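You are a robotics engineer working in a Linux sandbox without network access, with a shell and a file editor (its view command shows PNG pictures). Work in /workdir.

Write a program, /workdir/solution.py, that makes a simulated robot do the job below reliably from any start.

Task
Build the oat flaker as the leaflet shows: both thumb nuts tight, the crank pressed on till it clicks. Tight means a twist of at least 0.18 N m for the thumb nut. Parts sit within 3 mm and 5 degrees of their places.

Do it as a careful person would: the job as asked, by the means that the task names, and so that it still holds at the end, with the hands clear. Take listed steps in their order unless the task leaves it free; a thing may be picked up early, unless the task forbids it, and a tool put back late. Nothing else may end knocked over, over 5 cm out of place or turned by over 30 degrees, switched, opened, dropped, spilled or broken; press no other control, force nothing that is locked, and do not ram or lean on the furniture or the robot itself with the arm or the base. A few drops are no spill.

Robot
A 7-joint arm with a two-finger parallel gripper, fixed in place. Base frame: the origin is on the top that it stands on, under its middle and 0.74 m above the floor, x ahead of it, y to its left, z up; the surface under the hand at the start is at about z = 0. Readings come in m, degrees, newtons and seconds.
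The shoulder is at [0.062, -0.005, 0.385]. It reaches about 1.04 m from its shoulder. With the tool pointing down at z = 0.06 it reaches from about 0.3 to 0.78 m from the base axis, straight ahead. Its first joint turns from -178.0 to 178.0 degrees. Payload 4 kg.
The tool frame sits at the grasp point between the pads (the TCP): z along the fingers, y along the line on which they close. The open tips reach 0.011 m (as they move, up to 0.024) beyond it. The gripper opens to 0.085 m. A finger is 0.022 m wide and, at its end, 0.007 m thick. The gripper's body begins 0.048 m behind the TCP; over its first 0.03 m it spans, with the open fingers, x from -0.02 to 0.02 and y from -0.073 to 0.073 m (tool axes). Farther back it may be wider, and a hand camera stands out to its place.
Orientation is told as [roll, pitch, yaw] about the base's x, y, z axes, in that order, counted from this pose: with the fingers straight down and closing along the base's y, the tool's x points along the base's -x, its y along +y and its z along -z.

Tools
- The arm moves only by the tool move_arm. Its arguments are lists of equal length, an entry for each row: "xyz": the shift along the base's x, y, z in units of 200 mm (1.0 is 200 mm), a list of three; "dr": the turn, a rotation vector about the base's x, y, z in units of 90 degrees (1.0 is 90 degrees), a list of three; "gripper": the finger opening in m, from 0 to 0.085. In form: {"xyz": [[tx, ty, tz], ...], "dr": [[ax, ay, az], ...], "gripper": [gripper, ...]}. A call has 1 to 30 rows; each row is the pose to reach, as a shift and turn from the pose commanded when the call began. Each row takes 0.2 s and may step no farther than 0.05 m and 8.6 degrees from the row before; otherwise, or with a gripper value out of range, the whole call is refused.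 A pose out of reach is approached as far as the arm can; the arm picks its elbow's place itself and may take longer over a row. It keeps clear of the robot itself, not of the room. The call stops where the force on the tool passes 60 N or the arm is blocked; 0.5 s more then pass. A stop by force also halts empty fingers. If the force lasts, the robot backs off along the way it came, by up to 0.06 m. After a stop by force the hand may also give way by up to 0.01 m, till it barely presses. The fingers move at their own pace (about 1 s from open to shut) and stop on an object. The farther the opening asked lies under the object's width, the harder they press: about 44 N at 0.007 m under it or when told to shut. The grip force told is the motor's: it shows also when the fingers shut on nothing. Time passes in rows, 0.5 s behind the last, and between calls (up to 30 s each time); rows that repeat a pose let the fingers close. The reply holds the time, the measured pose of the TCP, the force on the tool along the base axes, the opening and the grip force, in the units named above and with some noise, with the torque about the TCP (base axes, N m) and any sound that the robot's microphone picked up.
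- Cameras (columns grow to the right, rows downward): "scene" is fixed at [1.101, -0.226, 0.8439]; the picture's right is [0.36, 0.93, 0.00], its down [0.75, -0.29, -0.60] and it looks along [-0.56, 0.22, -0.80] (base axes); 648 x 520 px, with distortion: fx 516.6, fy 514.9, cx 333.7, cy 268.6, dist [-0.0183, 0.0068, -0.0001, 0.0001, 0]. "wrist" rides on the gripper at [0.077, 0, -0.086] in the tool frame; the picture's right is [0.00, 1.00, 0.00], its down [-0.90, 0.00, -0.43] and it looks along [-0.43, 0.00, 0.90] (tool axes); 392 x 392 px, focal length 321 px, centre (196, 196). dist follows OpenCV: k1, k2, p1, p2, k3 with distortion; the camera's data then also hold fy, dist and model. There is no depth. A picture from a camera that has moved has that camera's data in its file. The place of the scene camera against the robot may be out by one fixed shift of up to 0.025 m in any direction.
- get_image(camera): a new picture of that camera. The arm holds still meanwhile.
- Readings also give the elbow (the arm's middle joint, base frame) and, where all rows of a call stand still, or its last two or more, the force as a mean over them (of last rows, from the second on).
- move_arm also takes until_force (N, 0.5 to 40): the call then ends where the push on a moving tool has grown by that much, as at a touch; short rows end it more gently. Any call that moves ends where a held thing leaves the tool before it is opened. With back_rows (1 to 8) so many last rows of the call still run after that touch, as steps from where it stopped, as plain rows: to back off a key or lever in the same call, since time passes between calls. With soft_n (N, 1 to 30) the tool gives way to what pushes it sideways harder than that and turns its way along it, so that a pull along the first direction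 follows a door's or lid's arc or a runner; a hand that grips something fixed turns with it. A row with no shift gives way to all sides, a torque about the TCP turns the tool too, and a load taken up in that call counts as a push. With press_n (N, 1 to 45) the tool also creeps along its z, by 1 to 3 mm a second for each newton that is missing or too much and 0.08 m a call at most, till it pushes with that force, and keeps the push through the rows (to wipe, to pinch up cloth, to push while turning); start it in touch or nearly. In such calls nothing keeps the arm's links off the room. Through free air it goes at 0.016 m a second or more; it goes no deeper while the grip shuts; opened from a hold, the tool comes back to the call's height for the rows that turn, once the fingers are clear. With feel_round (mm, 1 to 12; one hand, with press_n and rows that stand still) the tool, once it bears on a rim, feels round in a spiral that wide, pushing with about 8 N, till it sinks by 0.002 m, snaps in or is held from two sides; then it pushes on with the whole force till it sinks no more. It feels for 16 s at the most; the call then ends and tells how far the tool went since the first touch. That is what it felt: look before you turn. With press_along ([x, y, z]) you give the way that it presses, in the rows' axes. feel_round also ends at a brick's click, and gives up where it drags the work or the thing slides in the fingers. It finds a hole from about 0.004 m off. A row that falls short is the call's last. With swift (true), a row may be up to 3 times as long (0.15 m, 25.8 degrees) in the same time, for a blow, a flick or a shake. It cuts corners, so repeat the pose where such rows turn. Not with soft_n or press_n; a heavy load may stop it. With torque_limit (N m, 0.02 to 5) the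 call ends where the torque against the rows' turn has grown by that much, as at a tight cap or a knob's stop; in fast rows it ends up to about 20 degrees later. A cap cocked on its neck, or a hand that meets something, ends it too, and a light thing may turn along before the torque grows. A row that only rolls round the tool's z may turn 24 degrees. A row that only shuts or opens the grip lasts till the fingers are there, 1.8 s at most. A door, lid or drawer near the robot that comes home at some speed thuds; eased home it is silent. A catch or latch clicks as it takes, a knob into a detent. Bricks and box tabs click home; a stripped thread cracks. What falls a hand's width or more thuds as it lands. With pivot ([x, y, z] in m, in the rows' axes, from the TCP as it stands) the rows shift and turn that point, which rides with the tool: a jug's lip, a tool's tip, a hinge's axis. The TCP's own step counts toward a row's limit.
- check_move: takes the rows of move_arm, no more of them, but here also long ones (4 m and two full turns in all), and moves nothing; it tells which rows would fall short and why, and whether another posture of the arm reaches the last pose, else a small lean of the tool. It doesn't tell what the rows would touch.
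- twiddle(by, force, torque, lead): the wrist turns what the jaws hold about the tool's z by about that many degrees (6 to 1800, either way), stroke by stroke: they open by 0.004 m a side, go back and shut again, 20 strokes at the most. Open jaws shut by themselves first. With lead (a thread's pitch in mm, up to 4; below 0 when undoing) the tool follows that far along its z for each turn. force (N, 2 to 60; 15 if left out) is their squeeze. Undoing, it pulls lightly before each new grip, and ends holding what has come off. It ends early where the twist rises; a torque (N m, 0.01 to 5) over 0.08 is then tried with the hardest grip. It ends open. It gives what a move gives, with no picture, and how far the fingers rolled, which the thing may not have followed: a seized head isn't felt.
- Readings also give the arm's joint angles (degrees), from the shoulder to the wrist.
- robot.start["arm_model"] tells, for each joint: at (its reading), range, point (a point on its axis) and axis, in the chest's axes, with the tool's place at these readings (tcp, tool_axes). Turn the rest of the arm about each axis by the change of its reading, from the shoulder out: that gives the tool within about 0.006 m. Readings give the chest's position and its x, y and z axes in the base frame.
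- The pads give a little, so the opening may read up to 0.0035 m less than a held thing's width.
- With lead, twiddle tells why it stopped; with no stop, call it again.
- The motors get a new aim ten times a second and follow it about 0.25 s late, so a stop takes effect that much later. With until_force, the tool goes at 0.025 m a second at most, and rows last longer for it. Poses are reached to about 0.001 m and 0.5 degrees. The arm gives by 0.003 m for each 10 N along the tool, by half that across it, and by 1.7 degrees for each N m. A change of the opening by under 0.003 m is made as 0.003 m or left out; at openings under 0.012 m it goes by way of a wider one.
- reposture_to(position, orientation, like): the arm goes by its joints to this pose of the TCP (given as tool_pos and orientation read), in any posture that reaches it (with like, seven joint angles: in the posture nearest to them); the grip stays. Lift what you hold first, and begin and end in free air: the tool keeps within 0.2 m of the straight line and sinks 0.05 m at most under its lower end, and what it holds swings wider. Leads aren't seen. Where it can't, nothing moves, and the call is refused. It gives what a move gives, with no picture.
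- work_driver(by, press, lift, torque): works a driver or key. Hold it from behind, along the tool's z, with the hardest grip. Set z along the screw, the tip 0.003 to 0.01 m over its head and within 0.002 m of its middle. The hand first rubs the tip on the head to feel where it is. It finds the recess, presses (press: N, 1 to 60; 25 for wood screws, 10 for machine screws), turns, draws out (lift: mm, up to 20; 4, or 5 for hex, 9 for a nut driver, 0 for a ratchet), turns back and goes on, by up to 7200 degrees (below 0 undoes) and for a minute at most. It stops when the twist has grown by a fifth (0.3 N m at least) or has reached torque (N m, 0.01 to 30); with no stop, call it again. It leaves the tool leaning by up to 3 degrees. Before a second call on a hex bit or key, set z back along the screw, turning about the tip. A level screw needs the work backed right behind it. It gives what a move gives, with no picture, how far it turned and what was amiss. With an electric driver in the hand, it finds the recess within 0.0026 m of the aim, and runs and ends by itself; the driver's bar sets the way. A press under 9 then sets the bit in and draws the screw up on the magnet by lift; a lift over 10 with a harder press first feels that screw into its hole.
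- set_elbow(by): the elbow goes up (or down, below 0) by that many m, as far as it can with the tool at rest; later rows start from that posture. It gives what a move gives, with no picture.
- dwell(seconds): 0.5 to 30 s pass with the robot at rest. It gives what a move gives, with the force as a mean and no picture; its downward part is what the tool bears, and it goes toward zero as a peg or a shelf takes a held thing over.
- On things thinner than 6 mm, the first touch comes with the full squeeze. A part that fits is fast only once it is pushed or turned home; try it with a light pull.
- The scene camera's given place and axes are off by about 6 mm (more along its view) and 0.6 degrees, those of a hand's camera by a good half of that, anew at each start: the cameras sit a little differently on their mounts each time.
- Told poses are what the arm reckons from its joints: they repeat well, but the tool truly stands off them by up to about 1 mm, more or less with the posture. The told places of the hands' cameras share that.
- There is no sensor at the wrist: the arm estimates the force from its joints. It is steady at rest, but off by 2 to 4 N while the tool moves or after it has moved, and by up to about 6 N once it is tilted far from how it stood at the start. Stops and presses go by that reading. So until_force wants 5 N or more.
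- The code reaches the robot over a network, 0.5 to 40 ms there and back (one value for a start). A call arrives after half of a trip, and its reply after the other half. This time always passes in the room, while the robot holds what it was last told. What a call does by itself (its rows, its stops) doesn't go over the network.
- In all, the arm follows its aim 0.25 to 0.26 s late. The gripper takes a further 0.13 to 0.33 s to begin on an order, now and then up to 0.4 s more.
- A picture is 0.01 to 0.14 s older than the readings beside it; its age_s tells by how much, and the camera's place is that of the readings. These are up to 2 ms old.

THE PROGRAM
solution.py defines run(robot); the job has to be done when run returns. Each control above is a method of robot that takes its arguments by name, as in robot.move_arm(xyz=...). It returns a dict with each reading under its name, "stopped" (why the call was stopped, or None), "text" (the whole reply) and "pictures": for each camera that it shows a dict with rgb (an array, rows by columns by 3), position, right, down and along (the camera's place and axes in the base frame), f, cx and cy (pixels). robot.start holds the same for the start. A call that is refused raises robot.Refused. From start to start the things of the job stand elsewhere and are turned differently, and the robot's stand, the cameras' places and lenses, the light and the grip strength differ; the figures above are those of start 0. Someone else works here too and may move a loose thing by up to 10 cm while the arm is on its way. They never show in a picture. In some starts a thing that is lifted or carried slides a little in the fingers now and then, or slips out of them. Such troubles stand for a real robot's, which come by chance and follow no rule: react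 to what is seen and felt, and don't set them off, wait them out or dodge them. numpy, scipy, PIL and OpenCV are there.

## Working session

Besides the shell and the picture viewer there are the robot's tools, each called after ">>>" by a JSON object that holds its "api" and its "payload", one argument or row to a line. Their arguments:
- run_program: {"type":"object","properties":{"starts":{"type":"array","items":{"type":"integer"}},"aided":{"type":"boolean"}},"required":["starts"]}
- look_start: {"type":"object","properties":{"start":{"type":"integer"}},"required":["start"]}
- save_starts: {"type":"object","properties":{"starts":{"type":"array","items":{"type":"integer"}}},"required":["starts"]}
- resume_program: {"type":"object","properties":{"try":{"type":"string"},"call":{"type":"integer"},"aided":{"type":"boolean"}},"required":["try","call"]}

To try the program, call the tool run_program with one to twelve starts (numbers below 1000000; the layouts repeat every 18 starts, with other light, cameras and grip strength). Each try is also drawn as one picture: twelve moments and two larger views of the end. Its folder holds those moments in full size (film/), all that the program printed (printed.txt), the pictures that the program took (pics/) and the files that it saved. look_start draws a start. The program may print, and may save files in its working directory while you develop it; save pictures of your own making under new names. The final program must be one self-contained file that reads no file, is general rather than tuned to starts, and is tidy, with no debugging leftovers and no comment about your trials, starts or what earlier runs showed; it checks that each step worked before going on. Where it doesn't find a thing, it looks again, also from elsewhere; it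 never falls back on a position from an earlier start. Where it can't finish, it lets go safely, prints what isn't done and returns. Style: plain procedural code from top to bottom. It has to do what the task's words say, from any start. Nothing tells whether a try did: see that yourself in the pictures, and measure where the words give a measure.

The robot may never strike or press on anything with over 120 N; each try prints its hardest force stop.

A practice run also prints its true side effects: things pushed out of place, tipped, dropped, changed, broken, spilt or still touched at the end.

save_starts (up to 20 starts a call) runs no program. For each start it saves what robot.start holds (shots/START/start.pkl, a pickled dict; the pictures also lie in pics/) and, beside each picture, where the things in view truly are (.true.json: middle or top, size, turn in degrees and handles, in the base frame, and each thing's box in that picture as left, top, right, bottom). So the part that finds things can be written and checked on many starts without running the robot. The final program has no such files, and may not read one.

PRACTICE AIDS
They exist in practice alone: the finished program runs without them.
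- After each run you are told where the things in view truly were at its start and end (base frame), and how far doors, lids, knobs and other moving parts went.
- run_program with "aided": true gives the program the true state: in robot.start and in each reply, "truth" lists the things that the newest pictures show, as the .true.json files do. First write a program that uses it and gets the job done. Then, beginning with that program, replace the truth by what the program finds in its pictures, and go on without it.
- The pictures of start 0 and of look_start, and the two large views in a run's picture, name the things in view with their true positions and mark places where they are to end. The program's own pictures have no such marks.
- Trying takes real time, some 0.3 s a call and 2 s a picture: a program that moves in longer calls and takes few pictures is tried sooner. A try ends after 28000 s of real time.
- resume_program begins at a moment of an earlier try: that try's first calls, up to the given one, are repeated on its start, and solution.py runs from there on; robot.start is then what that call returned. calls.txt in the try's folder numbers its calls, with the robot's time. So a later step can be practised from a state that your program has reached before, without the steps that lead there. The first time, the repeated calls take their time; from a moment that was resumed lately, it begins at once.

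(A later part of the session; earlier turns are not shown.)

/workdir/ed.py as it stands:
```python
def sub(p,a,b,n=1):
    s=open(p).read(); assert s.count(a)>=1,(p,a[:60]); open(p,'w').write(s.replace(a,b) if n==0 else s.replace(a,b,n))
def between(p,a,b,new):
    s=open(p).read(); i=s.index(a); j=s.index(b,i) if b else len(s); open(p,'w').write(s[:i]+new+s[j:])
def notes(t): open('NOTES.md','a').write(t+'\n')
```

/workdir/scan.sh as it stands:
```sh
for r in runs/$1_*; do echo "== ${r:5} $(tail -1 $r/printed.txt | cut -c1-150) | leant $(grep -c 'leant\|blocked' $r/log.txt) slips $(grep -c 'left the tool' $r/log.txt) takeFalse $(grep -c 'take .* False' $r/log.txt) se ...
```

>>> {"api": "run_program", "payload": {
  "starts": [98,96,100,103,94,91,95,105],
  "aided": true
}}

```text
start 98: the program ran to its end; ended at 1343 s after 545 calls; force stops 0; side effects: none; picture: runs/034_start98/film.png
truly, at the start (base frame, m): flaker frame middle [0.452, 0.083, 0.076], turned -172.0 degrees; flake scoop middle [0.208, -0.193, 0.032], turned 44.0 degrees; bearing bar middle [0.161, -0.089, 0.025], turned 89.0 degrees; keeper bar middle [0.402, -0.073, 0.02], turned -159.0 degrees; bearing bar middle [0.564, 0.192, 0.025], turned 43.0 degrees; keeper bar middle [0.633, 0.184, 0.02], turned 44.0 degrees; drive roller middle [0.69, 0.284, 0.029], turned -46.0 degrees; idle roller middle [0.286, -0.108, 0.029], turned -46.0 degrees; bridge plate middle [0.297, 0.01, 0.026], turned 44.0 degrees; hopper middle [0.519, 0.302, 0.047], turned 112.0 degrees; hopper lid middle [0.576, 0.39, 0.025], turned -87.0 degrees; thumb nut middle [0.354, -0.174, 0.021], turned 120.0 degrees; thumb nut middle [0.792, 0.265, 0.021], turned 149.0 degrees; crank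 handle middle [0.699, 0.394, 0.024], turned 134.0 degrees; flaker board middle [0.468, 0.1, 0.011], turned 44.0 degrees
truly, at the end (base frame, m): flaker frame middle [0.452, 0.083, 0.076], turned -172.0 degrees; flake scoop middle [0.451, 0.097, 0.048], turned -172.0 degrees; bearing bar middle [0.493, 0.088, 0.095], turned -172.0 degrees; keeper bar middle [0.41, 0.077, 0.112], turned 8.0 degrees; bearing bar middle [0.41, 0.077, 0.095], turned -172.0 degrees; keeper bar middle [0.493, 0.089, 0.112], turned -172.0 degrees; drive roller middle [0.436, 0.096, 0.101], turned -82.0 degrees; idle roller middle [0.454, 0.067, 0.101], turned -83.0 degrees; bridge plate middle [0.452, 0.084, 0.122], turned 8.0 degrees; hopper middle [0.452, 0.082, 0.151], turned 83.0 degrees; hopper lid middle [0.453, 0.082, 0.193], turned -165.0 degrees; thumb nut middle [0.494, 0.089, 0.133], turned 154.0 degrees
The keeper has slipped out of the fingers.
The oat flaker is built.

start 96: the program ran to its end; ended at 1928 s after 829 calls; force stops 0; side effects: none; picture: runs/034_start96/film.png
truly, at the start (base frame, m): flaker frame middle [0.487, -0.405, 0.075], turned -91.0 degrees; flake scoop middle [0.06, -0.328, 0.032], turned 0.0 degrees; bearing bar middle [0.327, -0.389, 0.025], turned -131.0 degrees; keeper bar middle [0.148, -0.219, 0.02], turned 120.0 degrees; bearing bar middle [0.643, -0.357, 0.025], turned -176.0 degrees; keeper bar middle [0.746, -0.424, 0.019], turned -20.0 degrees; drive roller middle [0.738, -0.323, 0.029], turned -90.0 degrees; idle roller middle [0.175, -0.323, 0.029], turned -90.0 degrees; bridge plate middle [0.265, -0.245, 0.026], turned 0.0 degrees; hopper middle [0.495, -0.182, 0.047], turned 167.0 degrees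; hopper lid middle [0.704, -0.201, 0.03], turned 142.0 degrees; thumb nut middle [0.079, -0.437, 0.013], turned -177.0 degrees; thumb nut middle [0.607, -0.189, 0.021], turned 10.0 degrees; crank handle middle [0.822, -0.25, 0.024], turned 90.0 degrees; flaker leaflet middle [0.482, -0.019, 0.133], turned 2.0 degrees
truly, at the end (base frame, m): flaker frame middle [0.486, -0.382, 0.075], turned -89.0 degrees; flake scoop middle [0.472, -0.382, 0.047], turned -89.0 degrees; bearing bar middle [0.485, -0.341, 0.095], turned -89.0 degrees; keeper bar middle [0.487, -0.425, 0.11], turned -89.0 degrees; bearing bar middle [0.486, -0.425, 0.093], turned -89.0 degrees; keeper bar middle [0.485, -0.341, 0.112], turned 91.0 degrees; drive roller middle [0.47, -0.398, 0.099], turned -179.0 degrees; idle roller middle [0.501, -0.383, 0.1], turned 174.0 degrees; bridge plate middle [0.486, -0.384, 0.121], turned 91.0 degrees; hopper middle [0.485, -0.384, 0.15], turned 152.0 degrees; hopper lid middle [0.484, -0.384, 0.192], turned 109.0 degrees; thumb nut middle [0.485, -0.341, 0.133], turned 50.0 degrees; thumb nut middle [0.486, -0.425, 0.131], turned -26.0 degrees; crank handle middle [0.471, -0.474, 0.073], turned 58.0 degrees; flaker board middle [0.45, -0.299, 0.011], turned 0.0 degrees
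The keeper has slipped out of the fingers.
The keeper has slipped out of the fingers.
The bridge has slipped out of the fingers.
The crank has slipped out of the fingers.
The oat flaker is built.

start 100: the program ran to its end; ended at 1455 s after 622 calls; force stops 0; side effects: none; picture: runs/034_start100/film.png
truly, at the start (base frame, m): flaker frame middle [0.538, -0.084, 0.076], turned 134.0 degrees; flake scoop middle [0.811, -0.363, 0.032], turned 134.0 degrees; bearing bar middle [0.444, -0.179, 0.025], turned 121.0 degrees; keeper bar middle [0.682, -0.191, 0.02], turned 134.0 degrees; bearing bar middle [0.375, 0.21, 0.025], turned 80.0 degrees; keeper bar middle [0.332, -0.01, 0.02], turned -35.0 degrees; drive roller middle [0.337, 0.122, 0.029], turned 44.0 degrees; idle roller middle [0.727, -0.284, 0.029], turned 44.0 degrees; bridge plate middle [0.609, -0.273, 0.026], turned 134.0 degrees; hopper middle [0.401, -0.132, 0.047], turned -144.0 degrees; hopper lid middle [0.271, 0.053, 0.03], turned 167.0 degrees; thumb nut middle [0.597, -0.012, 0.021], turned -70.0 degrees; thumb nut middle [0.552, 0.062, 0.013], turned 137.0 degrees; crank handle middle [0.226, 0.131, 0.024], turned -136.0 degrees; flaker board middle [0.52, -0.102, 0.011], turned 134.0 degrees; flaker leaflet middle [0.348, -0.319, 0.133], turned 136.0 degrees
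truly, at the end (base frame, m): flaker frame middle [0.538, -0.084, 0.076], turned 134.0 degrees; flake scoop middle [0.547, -0.074, 0.048], turned 134.0 degrees; bearing bar middle [0.508, -0.053, 0.095], turned -46.0 degrees; keeper bar middle [0.567, -0.114, 0.112], turned 134.0 degrees; bearing bar middle [0.567, -0.114, 0.095], turned -46.0 degrees; keeper bar middle [0.508, -0.054, 0.112], turned -46.0 degrees; drive roller middle [0.54, -0.063, 0.101], turned 44.0 degrees; idle roller middle [0.526, -0.094, 0.101], turned 44.0 degrees; bridge plate middle [0.538, -0.083, 0.122], turned 134.0 degrees; hopper middle [0.537, -0.083, 0.151], turned -138.0 degrees; hopper lid middle [0.538, -0.084, 0.193], turned 139.0 degrees; thumb nut middle [0.509, -0.054, 0.133], turned -135.0 degrees; thumb nut middle [0.567, -0.114, 0.133], turned -30.0 degrees; crank handle middle [0.487, -0.008, 0.076], turned 43.0 degrees; flaker board middle [0.52, -0.102, 0.011], turned 134.0 degrees
The bearing has slipped out of the fingers.
The oat flaker is built.

start 103: the program ran to its end; ended at 1507 s after 616 calls; force stops 0; side effects: none; picture: runs/034_start103/film.png
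truly, at the start (base frame, m): flaker frame middle [0.569, 0.002, 0.076], turned 146.0 degrees; flake scoop middle [0.826, -0.291, 0.032], turned 135.0 degrees; bearing bar middle [0.526, -0.188, 0.025], turned -144.0 degrees; keeper bar middle [0.629, -0.317, 0.006], turned -134.0 degrees; bearing bar middle [0.464, 0.096, 0.025], turned -50.0 degrees; keeper bar middle [0.274, 0.083, 0.02], turned -85.0 degrees; drive roller middle [0.343, 0.185, 0.029], turned 45.0 degrees; idle roller middle [0.741, -0.213, 0.029], turned 45.0 degrees; bridge plate middle [0.622, -0.205, 0.026], turned 135.0 degrees; hopper middle [0.398, 0.022, 0.047], turned -53.0 degrees; hopper lid middle [0.44, -0.092, 0.03], turned -32.0 degrees; thumb nut middle [0.82, -0.14, 0.01], turned 20.0 degrees; thumb nut middle [0.417, 0.271, 0.013], turned 133.0 degrees; crank handle middle [0.232, 0.192, 0.024], turned -135.0 degrees
truly, at the end (base frame, m): flaker frame middle [0.569, 0.001, 0.076], turned 145.0 degrees; flake scoop middle [0.576, 0.013, 0.048], turned 145.0 degrees; bearing bar middle [0.604, -0.023, 0.095], turned -35.0 degrees; keeper bar middle [0.604, -0.023, 0.112], turned -35.0 degrees; bearing bar middle [0.534, 0.025, 0.095], turned -35.0 degrees; keeper bar middle [0.535, 0.026, 0.112], turned -35.0 degrees; drive roller middle [0.568, 0.021, 0.101], turned 55.0 degrees; bridge plate middle [0.57, 0.002, 0.122], turned 145.0 degrees; hopper middle [0.569, 0.002, 0.151], turned -60.0 degrees; hopper lid middle [0.57, 0.002, 0.193], turned -27.0 degrees; thumb nut middle [0.604, -0.023, 0.133], turned 63.0 degrees; crank handle middle [0.505, 0.066, 0.076], turned 54.0 degrees
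The oat flaker is built.

start 94: the program ran to its end; ended at 1479 s after 630 calls; force stops 0; side effects: none; picture: runs/034_start94/film.png
truly, at the start (base frame, m): flaker frame middle [0.59, 0.02, 0.075], turned 150.0 degrees; flake scoop middle [0.275, -0.19, 0.032], turned 45.0 degrees; bearing bar middle [0.459, -0.104, 0.025], turned 165.0 degrees; keeper bar middle [0.351, 0.091, 0.02], turned 153.0 degrees; bearing bar middle [0.668, 0.36, 0.025], turned 86.0 degrees; keeper bar middle [0.672, 0.197, 0.02], turned -72.0 degrees; drive roller middle [0.75, 0.293, 0.029], turned -45.0 degrees; idle roller middle [0.352, -0.105, 0.029], turned -45.0 degrees; bridge plate middle [0.361, 0.014, 0.026], turned 45.0 degrees; hopper middle [0.57, 0.294, 0.047], turned -38.0 degrees; hopper lid middle [0.852, 0.272, 0.03], turned -118.0 degrees; thumb nut middle [0.333, -0.255, 0.021], turned 121.0 degrees; thumb nut middle [0.55, 0.156, 0.021], turned 172.0 degrees; crank handle middle [0.758, 0.404, 0.024], turned 135.0 degrees; flaker leaflet middle [0.305, 0.276, 0.133], turned 49.0 degrees; flaker board middle [0.53, 0.106, 0.011], turned 45.0 degrees
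truly, at the end (base frame, m): flaker frame middle [0.559, 0.047, 0.076], turned 150.0 degrees; flake scoop middle [0.565, 0.059, 0.048], turned 150.0 degrees; bearing bar middle [0.522, 0.068, 0.095], turned -29.0 degrees; keeper bar middle [0.522, 0.068, 0.112], turned 151.0 degrees; bearing bar middle [0.595, 0.027, 0.095], turned 150.0 degrees; keeper bar middle [0.596, 0.026, 0.112], turned -29.0 degrees; drive roller middle [0.555, 0.068, 0.101], turned 61.0 degrees; idle roller middle [0.55, 0.034, 0.101], turned -120.0 degrees; bridge plate middle [0.558, 0.046, 0.122], turned -29.0 degrees; hopper middle [0.558, 0.047, 0.151], turned -64.0 degrees; hopper lid middle [0.557, 0.047, 0.193], turned -141.0 degrees; thumb nut middle [0.522, 0.067, 0.133], turned 144.0 degrees; thumb nut middle [0.595, 0.026, 0.133], turned 118.0 degrees; crank handle middle [0.487, 0.104, 0.076], turned -119.0 degrees; flaker leaflet middle [0.305, 0.276, 0.133], turned 49.0 degrees; flaker board middle [0.53, 0.107, 0.011], turned 45.0 degrees
The oat flaker is built.

start 91: the program ran to its end; ended at 1289 s after 545 calls; force stops 0; side effects: none; picture: runs/034_start91/film.png
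truly, at the start (base frame, m): flaker frame middle [0.475, 0.085, 0.076], turned 44.0 degrees; flake scoop middle [0.199, -0.19, 0.032], turned 44.0 degrees; bearing bar middle [0.425, -0.071, 0.025], turned -132.0 degrees; keeper bar middle [0.42, 0.204, 0.02], turned -137.0 degrees; bearing bar middle [0.634, 0.094, 0.022], turned -165.0 degrees; keeper bar middle [0.716, 0.247, 0.02], turned -28.0 degrees; drive roller middle [0.679, 0.288, 0.029], turned -46.0 degrees; idle roller middle [0.277, -0.106, 0.029], turned -46.0 degrees; bridge plate middle [0.287, 0.013, 0.026], turned 44.0 degrees; hopper middle [0.473, 0.284, 0.047], turned 147.0 degrees; hopper lid middle [0.587, 0.349, 0.03], turned -143.0 degrees; thumb nut middle [0.316, -0.157, 0.021], turned -35.0 degrees; thumb nut middle [0.551, 0.255, 0.021], turned 166.0 degrees; crank handle middle [0.688, 0.399, 0.024], turned 134.0 degrees; flaker board middle [0.457, 0.103, 0.011], turned 44.0 degrees
truly, at the end (base frame, m): flaker frame middle [0.475, 0.086, 0.076], turned 44.0 degrees; flake scoop middle [0.485, 0.076, 0.048], turned 45.0 degrees; bearing bar middle [0.505, 0.116, 0.095], turned -136.0 degrees; keeper bar middle [0.505, 0.115, 0.112], turned -135.0 degrees; bearing bar middle [0.444, 0.057, 0.095], turned -136.0 degrees; keeper bar middle [0.444, 0.056, 0.112], turned -136.0 degrees; drive roller middle [0.494, 0.084, 0.101], turned -46.0 degrees; idle roller middle [0.463, 0.097, 0.101], turned -46.0 degrees; bridge plate middle [0.474, 0.086, 0.122], turned 44.0 degrees; hopper middle [0.474, 0.087, 0.151], turned 121.0 degrees; hopper lid middle [0.475, 0.087, 0.193], turned -163.0 degrees; thumb nut middle [0.445, 0.056, 0.133], turned -1.0 degrees; thumb nut middle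 [0.505, 0.115, 0.133], turned 140.0 degrees; crank handle middle [0.55, 0.137, 0.076], turned -46.0 degrees; flaker board middle [0.457, 0.103, 0.011], turned 44.0 degrees
The oat flaker is built.

start 95: the program ran to its end; ended at 677 s after 244 calls; force stops 0; side effects: none; picture: runs/034_start95/film.png
truly, at the start (base frame, m): flaker frame middle [0.389, 0.298, 0.076], turned -23.0 degrees; flake scoop middle [0.428, -0.09, 0.032], turned 90.0 degrees; bearing bar middle [0.509, 0.002, 0.025], turned 79.0 degrees; keeper bar middle [0.529, 0.134, 0.018], turned -123.0 degrees; bearing bar middle [0.532, 0.553, 0.022], turned 91.0 degrees; keeper bar middle [0.397, 0.749, 0.008], turned 4.0 degrees; drive roller middle [0.423, 0.588, 0.029], turned 0.0 degrees; idle roller middle [0.423, 0.025, 0.029], turned 0.0 degrees; bridge plate middle [0.345, 0.115, 0.026], turned 90.0 degrees; hopper middle [0.299, 0.443, 0.047], turned 98.0 degrees; hopper lid middle [0.3, 0.59, 0.03], turned -77.0 degrees; thumb nut middle [0.333, -0.072, 0.021], turned -47.0 degrees; thumb nut middle [0.265, 0.523, 0.013], turned -94.0 degrees; crank handle middle [0.35, 0.671, 0.024], turned 180.0 degrees; flaker leaflet middle [0.132, 0.373, 0.133], turned 95.0 degrees; flaker board middle [0.4, 0.3, 0.011], turned 90.0 degrees
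truly, at the end (base frame, m): flaker frame middle [0.389, 0.298, 0.076], turned -23.0 degrees; flake scoop middle [0.383, 0.283, 0.048], turned -23.0 degrees; bearing bar middle [0.509, 0.002, 0.025], turned 79.0 degrees; keeper bar middle [0.529, 0.134, 0.018], turned -123.0 degrees; bearing bar middle [0.35, 0.314, 0.096], turned 157.0 degrees; keeper bar middle [0.397, 0.749, 0.008], turned 4.0 degrees; drive roller middle [0.423, 0.588, 0.029], turned 0.0 degrees; idle roller middle [0.423, 0.025, 0.029], turned 0.0 degrees; bridge plate middle [0.345, 0.115, 0.026], turned 90.0 degrees; hopper middle [0.299, 0.443, 0.047], turned 98.0 degrees; hopper lid middle [0.3, 0.59, 0.03], turned -77.0 degrees; thumb nut middle [0.333, -0.072, 0.021], turned -47.0 degrees; thumb nut middle [0.265, 0.523, 0.013], turned -94.0 degrees; crank handle middle [0.35, 0.671, 0.024], turned 180.0 degrees; flaker leaflet middle [0.132, 0.373, 0.133], turned 95.0 degrees; flaker board middle [0.4, 0.3, 0.011], turned 90.0 degrees
Stopped: dev: Stuck('the bearing was not found'). Not fitted: bearing 2, idle roller, drive roller, keeper 1, keeper 2, bridge, nut 1, nut 2, hopper, lid, crank

start 105: the program ran to its end; ended at 1342 s after 588 calls; force stops 0; side effects: none; picture: runs/034_start105/film.png
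truly, at the start (base frame, m): flaker frame middle [0.4, -0.325, 0.076], turned 0.0 degrees; flake scoop middle [0.01, -0.328, 0.032], turned 0.0 degrees; bearing bar middle [0.46, -0.184, 0.025], turned -160.0 degrees; keeper bar middle [0.071, -0.232, 0.02], turned -82.0 degrees; bearing bar middle [0.558, -0.364, 0.025], turned 64.0 degrees; keeper bar middle [0.349, -0.198, 0.02], turned 80.0 degrees; drive roller middle [0.688, -0.323, 0.029], turned -90.0 degrees; idle roller middle [0.125, -0.323, 0.029], turned -90.0 degrees; bridge plate middle [0.215, -0.245, 0.026], turned 0.0 degrees; hopper middle [0.564, -0.215, 0.047], turned -111.0 degrees; hopper lid middle [0.674, -0.209, 0.03], turned -14.0 degrees; thumb nut middle [0.222, -0.319, 0.021], turned 98.0 degrees; thumb nut middle [0.423, -0.419, 0.021], turned -42.0 degrees; crank handle middle [0.772, -0.25, 0.024], turned 90.0 degrees; flaker board middle [0.4, -0.3, 0.011], turned 0.0 degrees; flaker leaflet middle [0.4, -0.02, 0.133], turned 0.0 degrees
truly, at the end (base frame, m): flaker frame middle [0.4, -0.325, 0.076], turned 0.0 degrees; flake scoop middle [0.399, -0.339, 0.048], turned 0.0 degrees; bearing bar middle [0.358, -0.325, 0.095], turned 180.0 degrees; keeper bar middle [0.442, -0.324, 0.112], turned 0.0 degrees; bearing bar middle [0.443, -0.325, 0.095], turned 0.0 degrees; keeper bar middle [0.358, -0.325, 0.112], turned 0.0 degrees; drive roller middle [0.413, -0.341, 0.101], turned -90.0 degrees; idle roller middle [0.401, -0.31, 0.101], turned -91.0 degrees; bridge plate middle [0.4, -0.324, 0.122], turned 0.0 degrees; hopper middle [0.401, -0.326, 0.151], turned -132.0 degrees; hopper lid middle [0.402, -0.326, 0.193], turned -46.0 degrees; thumb nut middle [0.358, -0.325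, 0.133], turned 108.0 degrees; thumb nut middle [0.442, -0.325, 0.133], turned -42.0 degrees; crank handle middle [0.49, -0.339, 0.076], turned 90.0 degrees; flaker board middle [0.4, -0.3, 0.011], turned 0.0 degrees; flaker leaflet middle [0.4, -0.02, 0.133], turned 0.0 degrees
The oat flaker is built.
```

```bash
cd /workdir && python -c "
from ed import *
notes('Run 034: 7/8 built; 95 bearing 2 not found (at .509,.002 untouched); 96 long (1928 s; idle roller yaw 174 vs -179?)')"; bash scan.sh 034; grep -v "feel left" runs/034_start95/log.txt | cut -c1-190 | head -120
```

```text
== 034_start100 The oat flaker is built. | leant 0 slips 1 takeFalse 0 seatFalse 0 locFalse 0 drags 0 maxtries 3 nut1
== 034_start103 The oat flaker is built. | leant 0 slips 0 takeFalse 0 seatFalse 0 locFalse 0 drags 1 maxtries 2 scoopcost
== 034_start105 The oat flaker is built. | leant 0 slips 0 takeFalse 1 seatFalse 0 locFalse 0 drags 0 maxtries 3 scoopcost
== 034_start91 The oat flaker is built. | leant 0 slips 0 takeFalse 0 seatFalse 0 locFalse 0 drags 0 maxtries 2 driveroller
== 034_start94 The oat flaker is built. | leant 0 slips 0 takeFalse 0 seatFalse 0 locFalse 0 drags 0 maxtries 3 scoopcost
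== 034_start95 Stopped: dev: Stuck('the bearing was not found'). Not fitted: bearing 2, idle roller, drive roller, keeper 1, keeper 2, bridge, nut 1, nut 2, hopper,  | leant 0 slips 0 takeFalse 0 seatFalse 0 locFalse 1 drags 0 maxtries 1 scoopcost
== 034_start96 The oat flaker is built. | leant 0 slips 4 takeFalse 0 seatFalse 1 locFalse 0 drags 1 maxtries 4 keeper1
== 034_start98 The oat flaker is built. | leant 0 slips 1 takeFalse 0 seatFalse 0 locFalse 0 drags 0 maxtries 2 nut2
53s #27 stock None mount turn[-0.0 0.1 -0.2] shift[3.0 1.6 -5.6] missing []
53s #27 INSTALL scoop
92s #32    recognise scoop q=0.93 ('[428.1 -90.7 31.9]', 'up [0.0 -0.0 10.0]')
92s #32    way round margin 0.19 views 2 turned 0 up [0.0 -0.0 10.0]
92s #32   locate scoop True turn[1.2 0.8 0.4] shift[0.1 0.4 -0.0] ERR[0.1 -0.7 -0.1] tilt 0/0
92s #32   plan scoop cost 8.0 x1 w2 G[0.0 -41.6 54.2] dir[0.0 0.0 -10.0] tilts 0,0 open 16 4s
120s #42    grip q=0.83 turn[-0.0 -0.1 0.0] shift[0.1 -0.0 0.0] ERR[-1.9 0.3 -0.1] tilt 0/0
120s #42   take scoop True w 0.0029 F 29.5
133s #48    grip q=0.85 turn[-0.0 -0.1 0.1] shift[0.4 0.0 0.0] ERR[-0.3 1.4 -0.4] tilt 0/1
133s #48    frame True turn[0.0 0.0 -0.0] shift[0.3 1.5 0.0] ERR[0.9 -0.4 -0.3] tilt 0/0
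139s #52    grip q=0.84 turn[-0.1 -0.1 0.1] shift[-0.1 0.1 0.0] ERR[-0.6 2.1 -0.2] tilt 0/1
139s #52    frame True turn[-0.0 -0.0 0.5] shift[-0.9 -1.3 -0.0] ERR[-0.0 0.9 -0.3] tilt 0/0
146s #57   bring_to_seat True
149s #59   let_go None
158s #64    frame True turn[0.0 0.0 -0.4] shift[0.6 -0.3 -0.0] ERR[0.7 0.8 -0.9] tilt 0/0
158s #64   check_seat scoop True turn[0.0 0.0 0.0] shift[0.4 -1.6 0.0] seen turn[-0.1 -0.7 0.2] shift[0.4 -1.6 -0.5] ERR[-0.9 -1.4 -0.2] tilt 0/0
158s #64 INSTALLED scoop
158s #64 INSTALL bearing 1
167s #69    recognise bearing 1 q=0.97 ('[531.6 550.6 21.6]', 'up [-0.0 -2.4 9.7]')
167s #69    way round margin 0.18 views 2 turned 0 up [-0.1 -2.4 9.7]
167s #69   locate bearing 1 True turn[1.1 0.0 -0.3] shift[-0.9 -1.1 -0.7] ERR[-0.5 -2.4 -0.2] tilt 14/14
167s #69   plan bearing 1 cost 5.9 x1 w16 G[0.0 6.9 36.3] dir[0.0 -2.6 -9.7] tilts 1,15 open 30 3s
190s #80    grip q=0.85 turn[-0.0 0.0 0.1] shift[0.2 -0.0 -0.0] ERR[-0.3 1.3 0.4] tilt 14/14
190s #80   take bearing 1 True w 0.016 F 34.5
199s #85    grip q=0.84 turn[-0.0 0.0 0.0] shift[0.2 -0.1 -0.0] ERR[-1.3 0.9 -0.6] tilt 0/1
199s #85    frame True turn[-0.0 0.0 0.0] shift[-0.0 -1.0 -0.0] ERR[-2.1 0.6 -0.9] tilt 0/0
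202s #88    grip q=0.84 turn[-0.0 0.0 0.0] shift[-0.1 -0.1 -0.0] ERR[-0.9 0.8 -0.3] tilt 0/0
202s #88    frame True turn[0.0 0.0 -0.0] shift[-0.0 0.6 0.0] ERR[-1.5 0.5 -0.7] tilt 0/0
204s #91    move_arm stopped: stopped in row 8: the force on the tool changed by as much as  F [0.4, -0.6, 2.3] w 0.016 {}
206s #92    move_arm stopped: stopped in row 3: it sank and bears again, or is held from two F [0.0, -0.9, 2.2] w 0.016 {'the tool went since the first touch': [-0.0012, 0.0007, -0.041]}
206s #92      moved (tool axes) turn[-0.2 0.0 -0.2] shift[-10.3 -1.1 39.6]
213s #93    grip q=0.78 turn[0.0 0.0 -0.1] shift[0.0 -0.0 -0.0] ERR[-1.4 0.6 -0.2] tilt 0/0
214s #94   bring_to_seat True
216s #96   let_go None
222s #100    frame True turn[0.0 -0.0 0.1] shift[0.7 0.9 0.0] ERR[-0.2 1.3 -0.7] tilt 0/0
222s #100   check_seat bearing 1 True turn[0.0 0.0 0.0] shift[-0.4 -0.2 0.0] seen turn[0.0 -0.7 0.0] shift[-0.6 -0.2 -0.1] ERR[0.8 -0.6 0.0] tilt 0/0
222s #100 INSTALLED bearing 1
222s #100 INSTALL bearing 2
230s #105    recognise bearing 2 q=0.53 ('[508.0 0.5 24.8]', 'up [0.0 0.0 10.0]')
230s #105    recognise bearing 2 q=0.27 ('[525.9 -3.0 24.5]', 'up [0.0 0.0 10.0]')
230s #105    recognise bearing 2 q=0.18 ('[634.8 53.2 10.5]', 'up [-0.0 -0.0 10.0]')
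230s #105    way round margin 0.13 views 2 turned 0 up [0.0 0.0 10.0]
243s #109    recognise bearing 2 q=0.43 ('[508.2 0.8 24.8]', 'up [0.0 0.0 -10.0]')
243s #109    recognise bearing 2 q=0.43 ('[508.2 0.8 24.8]', 'up [0.0 0.0 -10.0]')
243s #109    recognise bearing 2 q=0.67 ('[317.4 -21.5 41.7]', 'up [-2.2 -3.2 9.2]')
243s #109    way round margin 0.06 views 4 turned 1 up [-2.0 -3.2 9.3]
257s #113    recognise bearing 2 q=0.00 
257s #113    recognise bearing 2 q=0.00 
257s #113    recognise bearing 2 q=0.00 
268s #119    recognise bearing 2 q=0.00 
268s #119    recognise bearing 2 q=0.00 
268s #119    recognise bearing 2 q=0.00 
268s #119    recognise bearing 2 q=0.00 
268s #119    recognise bearing 2 q=0.52 ('[508.2 1.1 24.7]', 'up [-0.0 0.0 10.0]')
268s #119    recognise bearing 2 q=0.13 ('[634.9 -136.1 48.0]', 'up [-0.0 -10.0 0.0]')
268s #119    recognise bearing 2 q=0.00 
268s #119    recognise bearing 2 q=0.00 
268s #119    recognise bearing 2 q=0.00 
268s #119    recognise bearing 2 q=0.57 ('[508.2 1.1 24.7]', 'up [-0.0 -0.0 -10.0]')
268s #119    recognise bearing 2 q=0.31 ('[681.0 81.8 10.5]', 'up [-0.0 -0.0 10.0]')
268s #119    recognise bearing 2 q=0.27 ('[624.5 200.4 10.5]', 'up [0.0 0.0 10.0]')
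268s #119    recognise bearing 2 q=0.31 ('[703.2 74.1 10.5]', 'up [0.0 0.0 10.0]')
268s #119    recognise bearing 2 q=0.29 ('[606.7 82.2 10.5]', 'up [-0.0 -0.0 10.0]')
268s #119    recognise bearing 2 q=0.20 ('[606.6 47.0 10.5]', 'up [0.0 0.0 10.0]')
268s #119    recognise bearing 2 q=0.00 
268s #119    recognise bearing 2 q=0.00 
268s #119    recognise bearing 2 q=0.00 
268s #119    recognise bearing 2 q=0.00 
268s #119    recognise bearing 2 q=0.57 ('[508.2 1.1 24.9]', 'up [-0.0 -0.0 -10.0]')
268s #119    recognise bearing 2 q=0.12 ('[637.4 -132.1 48.0]', 'up [-0.0 -10.0 -0.0]')
268s #119    recognise bearing 2 q=0.00 
268s #119    recognise bearing 2 q=0.00 
268s #119    recognise bearing 2 q=0.00 
268s #119    recognise bearing 2 q=0.57 ('[508.2 1.1 24.7]', 'up [-0.0 -0.0 -10.0]')
268s #119    recognise bearing 2 q=0.30 ('[681.1 80.7 10.5]', 'up [-0.0 0.0 10.0]')
268s #119    recognise bearing 2 q=0.32 ('[602.9 177.9 12.3]', 'up [8.4 0.0 -5.4]')
268s #119    recognise bearing 2 q=0.31 ('[703.2 81.6 10.5]', 'up [-0.0 -0.0 10.0]')
268s #119    recognise bearing 2 q=0.29 ('[606.7 82.2 10.5]', 'up [-0.0 -0.0 10.0]')
268s #119    recognise bearing 2 q=0.27 ('[646.6 43.6 8.0]', 'up [-10.0 0.0 -0.0]')
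293s #123    recognise bearing 2 q=0.48 ('[507.6 0.5 24.8]', 'up [-0.0 -0.0 10.0]')
293s #123    recognise bearing 2 q=0.00 
293s #123    recognise bearing 2 q=0.28 ('[507.3 2.6 22.2]', 'up [-10.0 0.0 0.0]')
293s #123    way round margin 0.22 views 2 turned 0 up [-0.0 -0.0 10.0]
304s #127    recognise bearing 2 q=0.29 ('[508.3 0.7 24.7]', 'up [0.0 -0.0 10.0]')
304s #127    recognise bearing 2 q=0.00 
304s #127    recognise bearing 2 q=0.45 ('[307.5 -68.0 37.3]', 'up [-0.1 -3.6 -9.3]')
304s #127    way round margin 0.04 views 4 turned 180 up [0.2 -3.6 9.3]
313s #131    recognise bearing 2 q=-0.06 ('[302.3 -65.1 24.5]', 'up [-0.0 -0.0 10.0]')
313s #131    recognise bearing 2 q=0.00 
313s #131    recognise bearing 2 q=0.00 
325s #139    recognise bearing 2 q=0.38 ('[224.1 198.1 49.8]', 'up [-3.6 8.8 -3.1]')
325s #139    recognise bearing 2 q=0.18 ('[336.7 372.4 169.1]', 'up [-4.3 -9.0 -0.3]')
325s #139    recognise bearing 2 q=0.32 ('[276.2 268.3 142.8]', 'up [-2.3 5.1 -8.3]')
325s #139    recognise bearing 2 q=0.03 ('[239.1 260.8 100.2]', 'up [0.4 -5.7 8.2]')
325s #139    recognise bearing 2 q=0.00 
325s #139    recognise bearing 2 q=0.15 ('[214.9 281.1 44.0]', 'up [2.9 -7.1 -6.4]')
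325s #139    recognise bearing 2 q=0.10 ('[219.5 377.1 10.5]', 'up [0.0 -0.0 -10.0]')
325s #139    recognise bearing 2 q=0.00 
325s #139    recognise bearing 2 q=0.26 ('[228.3 463.4 45.2]', 'up [2.6 -6.5 7.1]')
325s #139    recognise bearing 2 q=0.00 
325s #139    recognise bearing 2 q=0.00 
325s #139    recognise bearing 2 q=0.00 
325s #139    recognise bearing 2 q=0.00 
325s #139    recognise bearing 2 q=0.10 ('[212.0 178.5 48.0]', 'up [0.0 -10.0 0.0]')
325s #139    recognise bearing 2 q=0.50 ('[455.5 44.0 46.3]', 'up [4.2 4.7 -7.8]')
325s #139    recognise bearing 2 q=0.22 ('[211.7 177.7 43.7]', 'up [1.2 -8.7 -4.8]')
325s #139    recognise bearing 2 q=0.37 ('[337.5 365.9 168.0]', 'up [-3.6 -9.1 -2.0]')
325s #139    recognise bearing 2 q=0.51 ('[281.7 274.2 145.4]', 'up [-6.1 7.8 1.7]')
325s #139    recognise bearing 2 q=-0.01 ('[227.3 263.1 48.0]', 'up [0.0 -10.0 0.0]')
325s #139    recognise bearing 2 q=0.00 
325s #139    recognise bearing 2 q=0.08 ('[233.2 275.1 48.6]', 'up [-3.5 -8.6 3.8]')
325s #139    recognise bearing 2 q=0.06 ('[212.1 386.3 48.0]', 'up [0.0 -10.0 0.0]')
325s #139    recognise bearing 2 q=0.00 
325s #139    recognise bearing 2 q=0.29 ('[227.8 460.9 41.7]', 'up [5.5 -6.8 -4.9]')
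325s #139    recognise bearing 2 q=0.00 
325s #139    recognise bearing 2 q=0.00 
325s #139    recognise bearing 2 q=0.00 
325s #139    recognise bearing 2 q=0.00 
325s #139    recognise bearing 2 q=0.09 ('[212.4 178.5 48.0]', 'up [0.0 -10.0 0.0]')
325s #139    recognise bearing 2 q=0.55 ('[457.4 39.4 45.4]', 'up [-1.7 -4.3 -8.8]')
```

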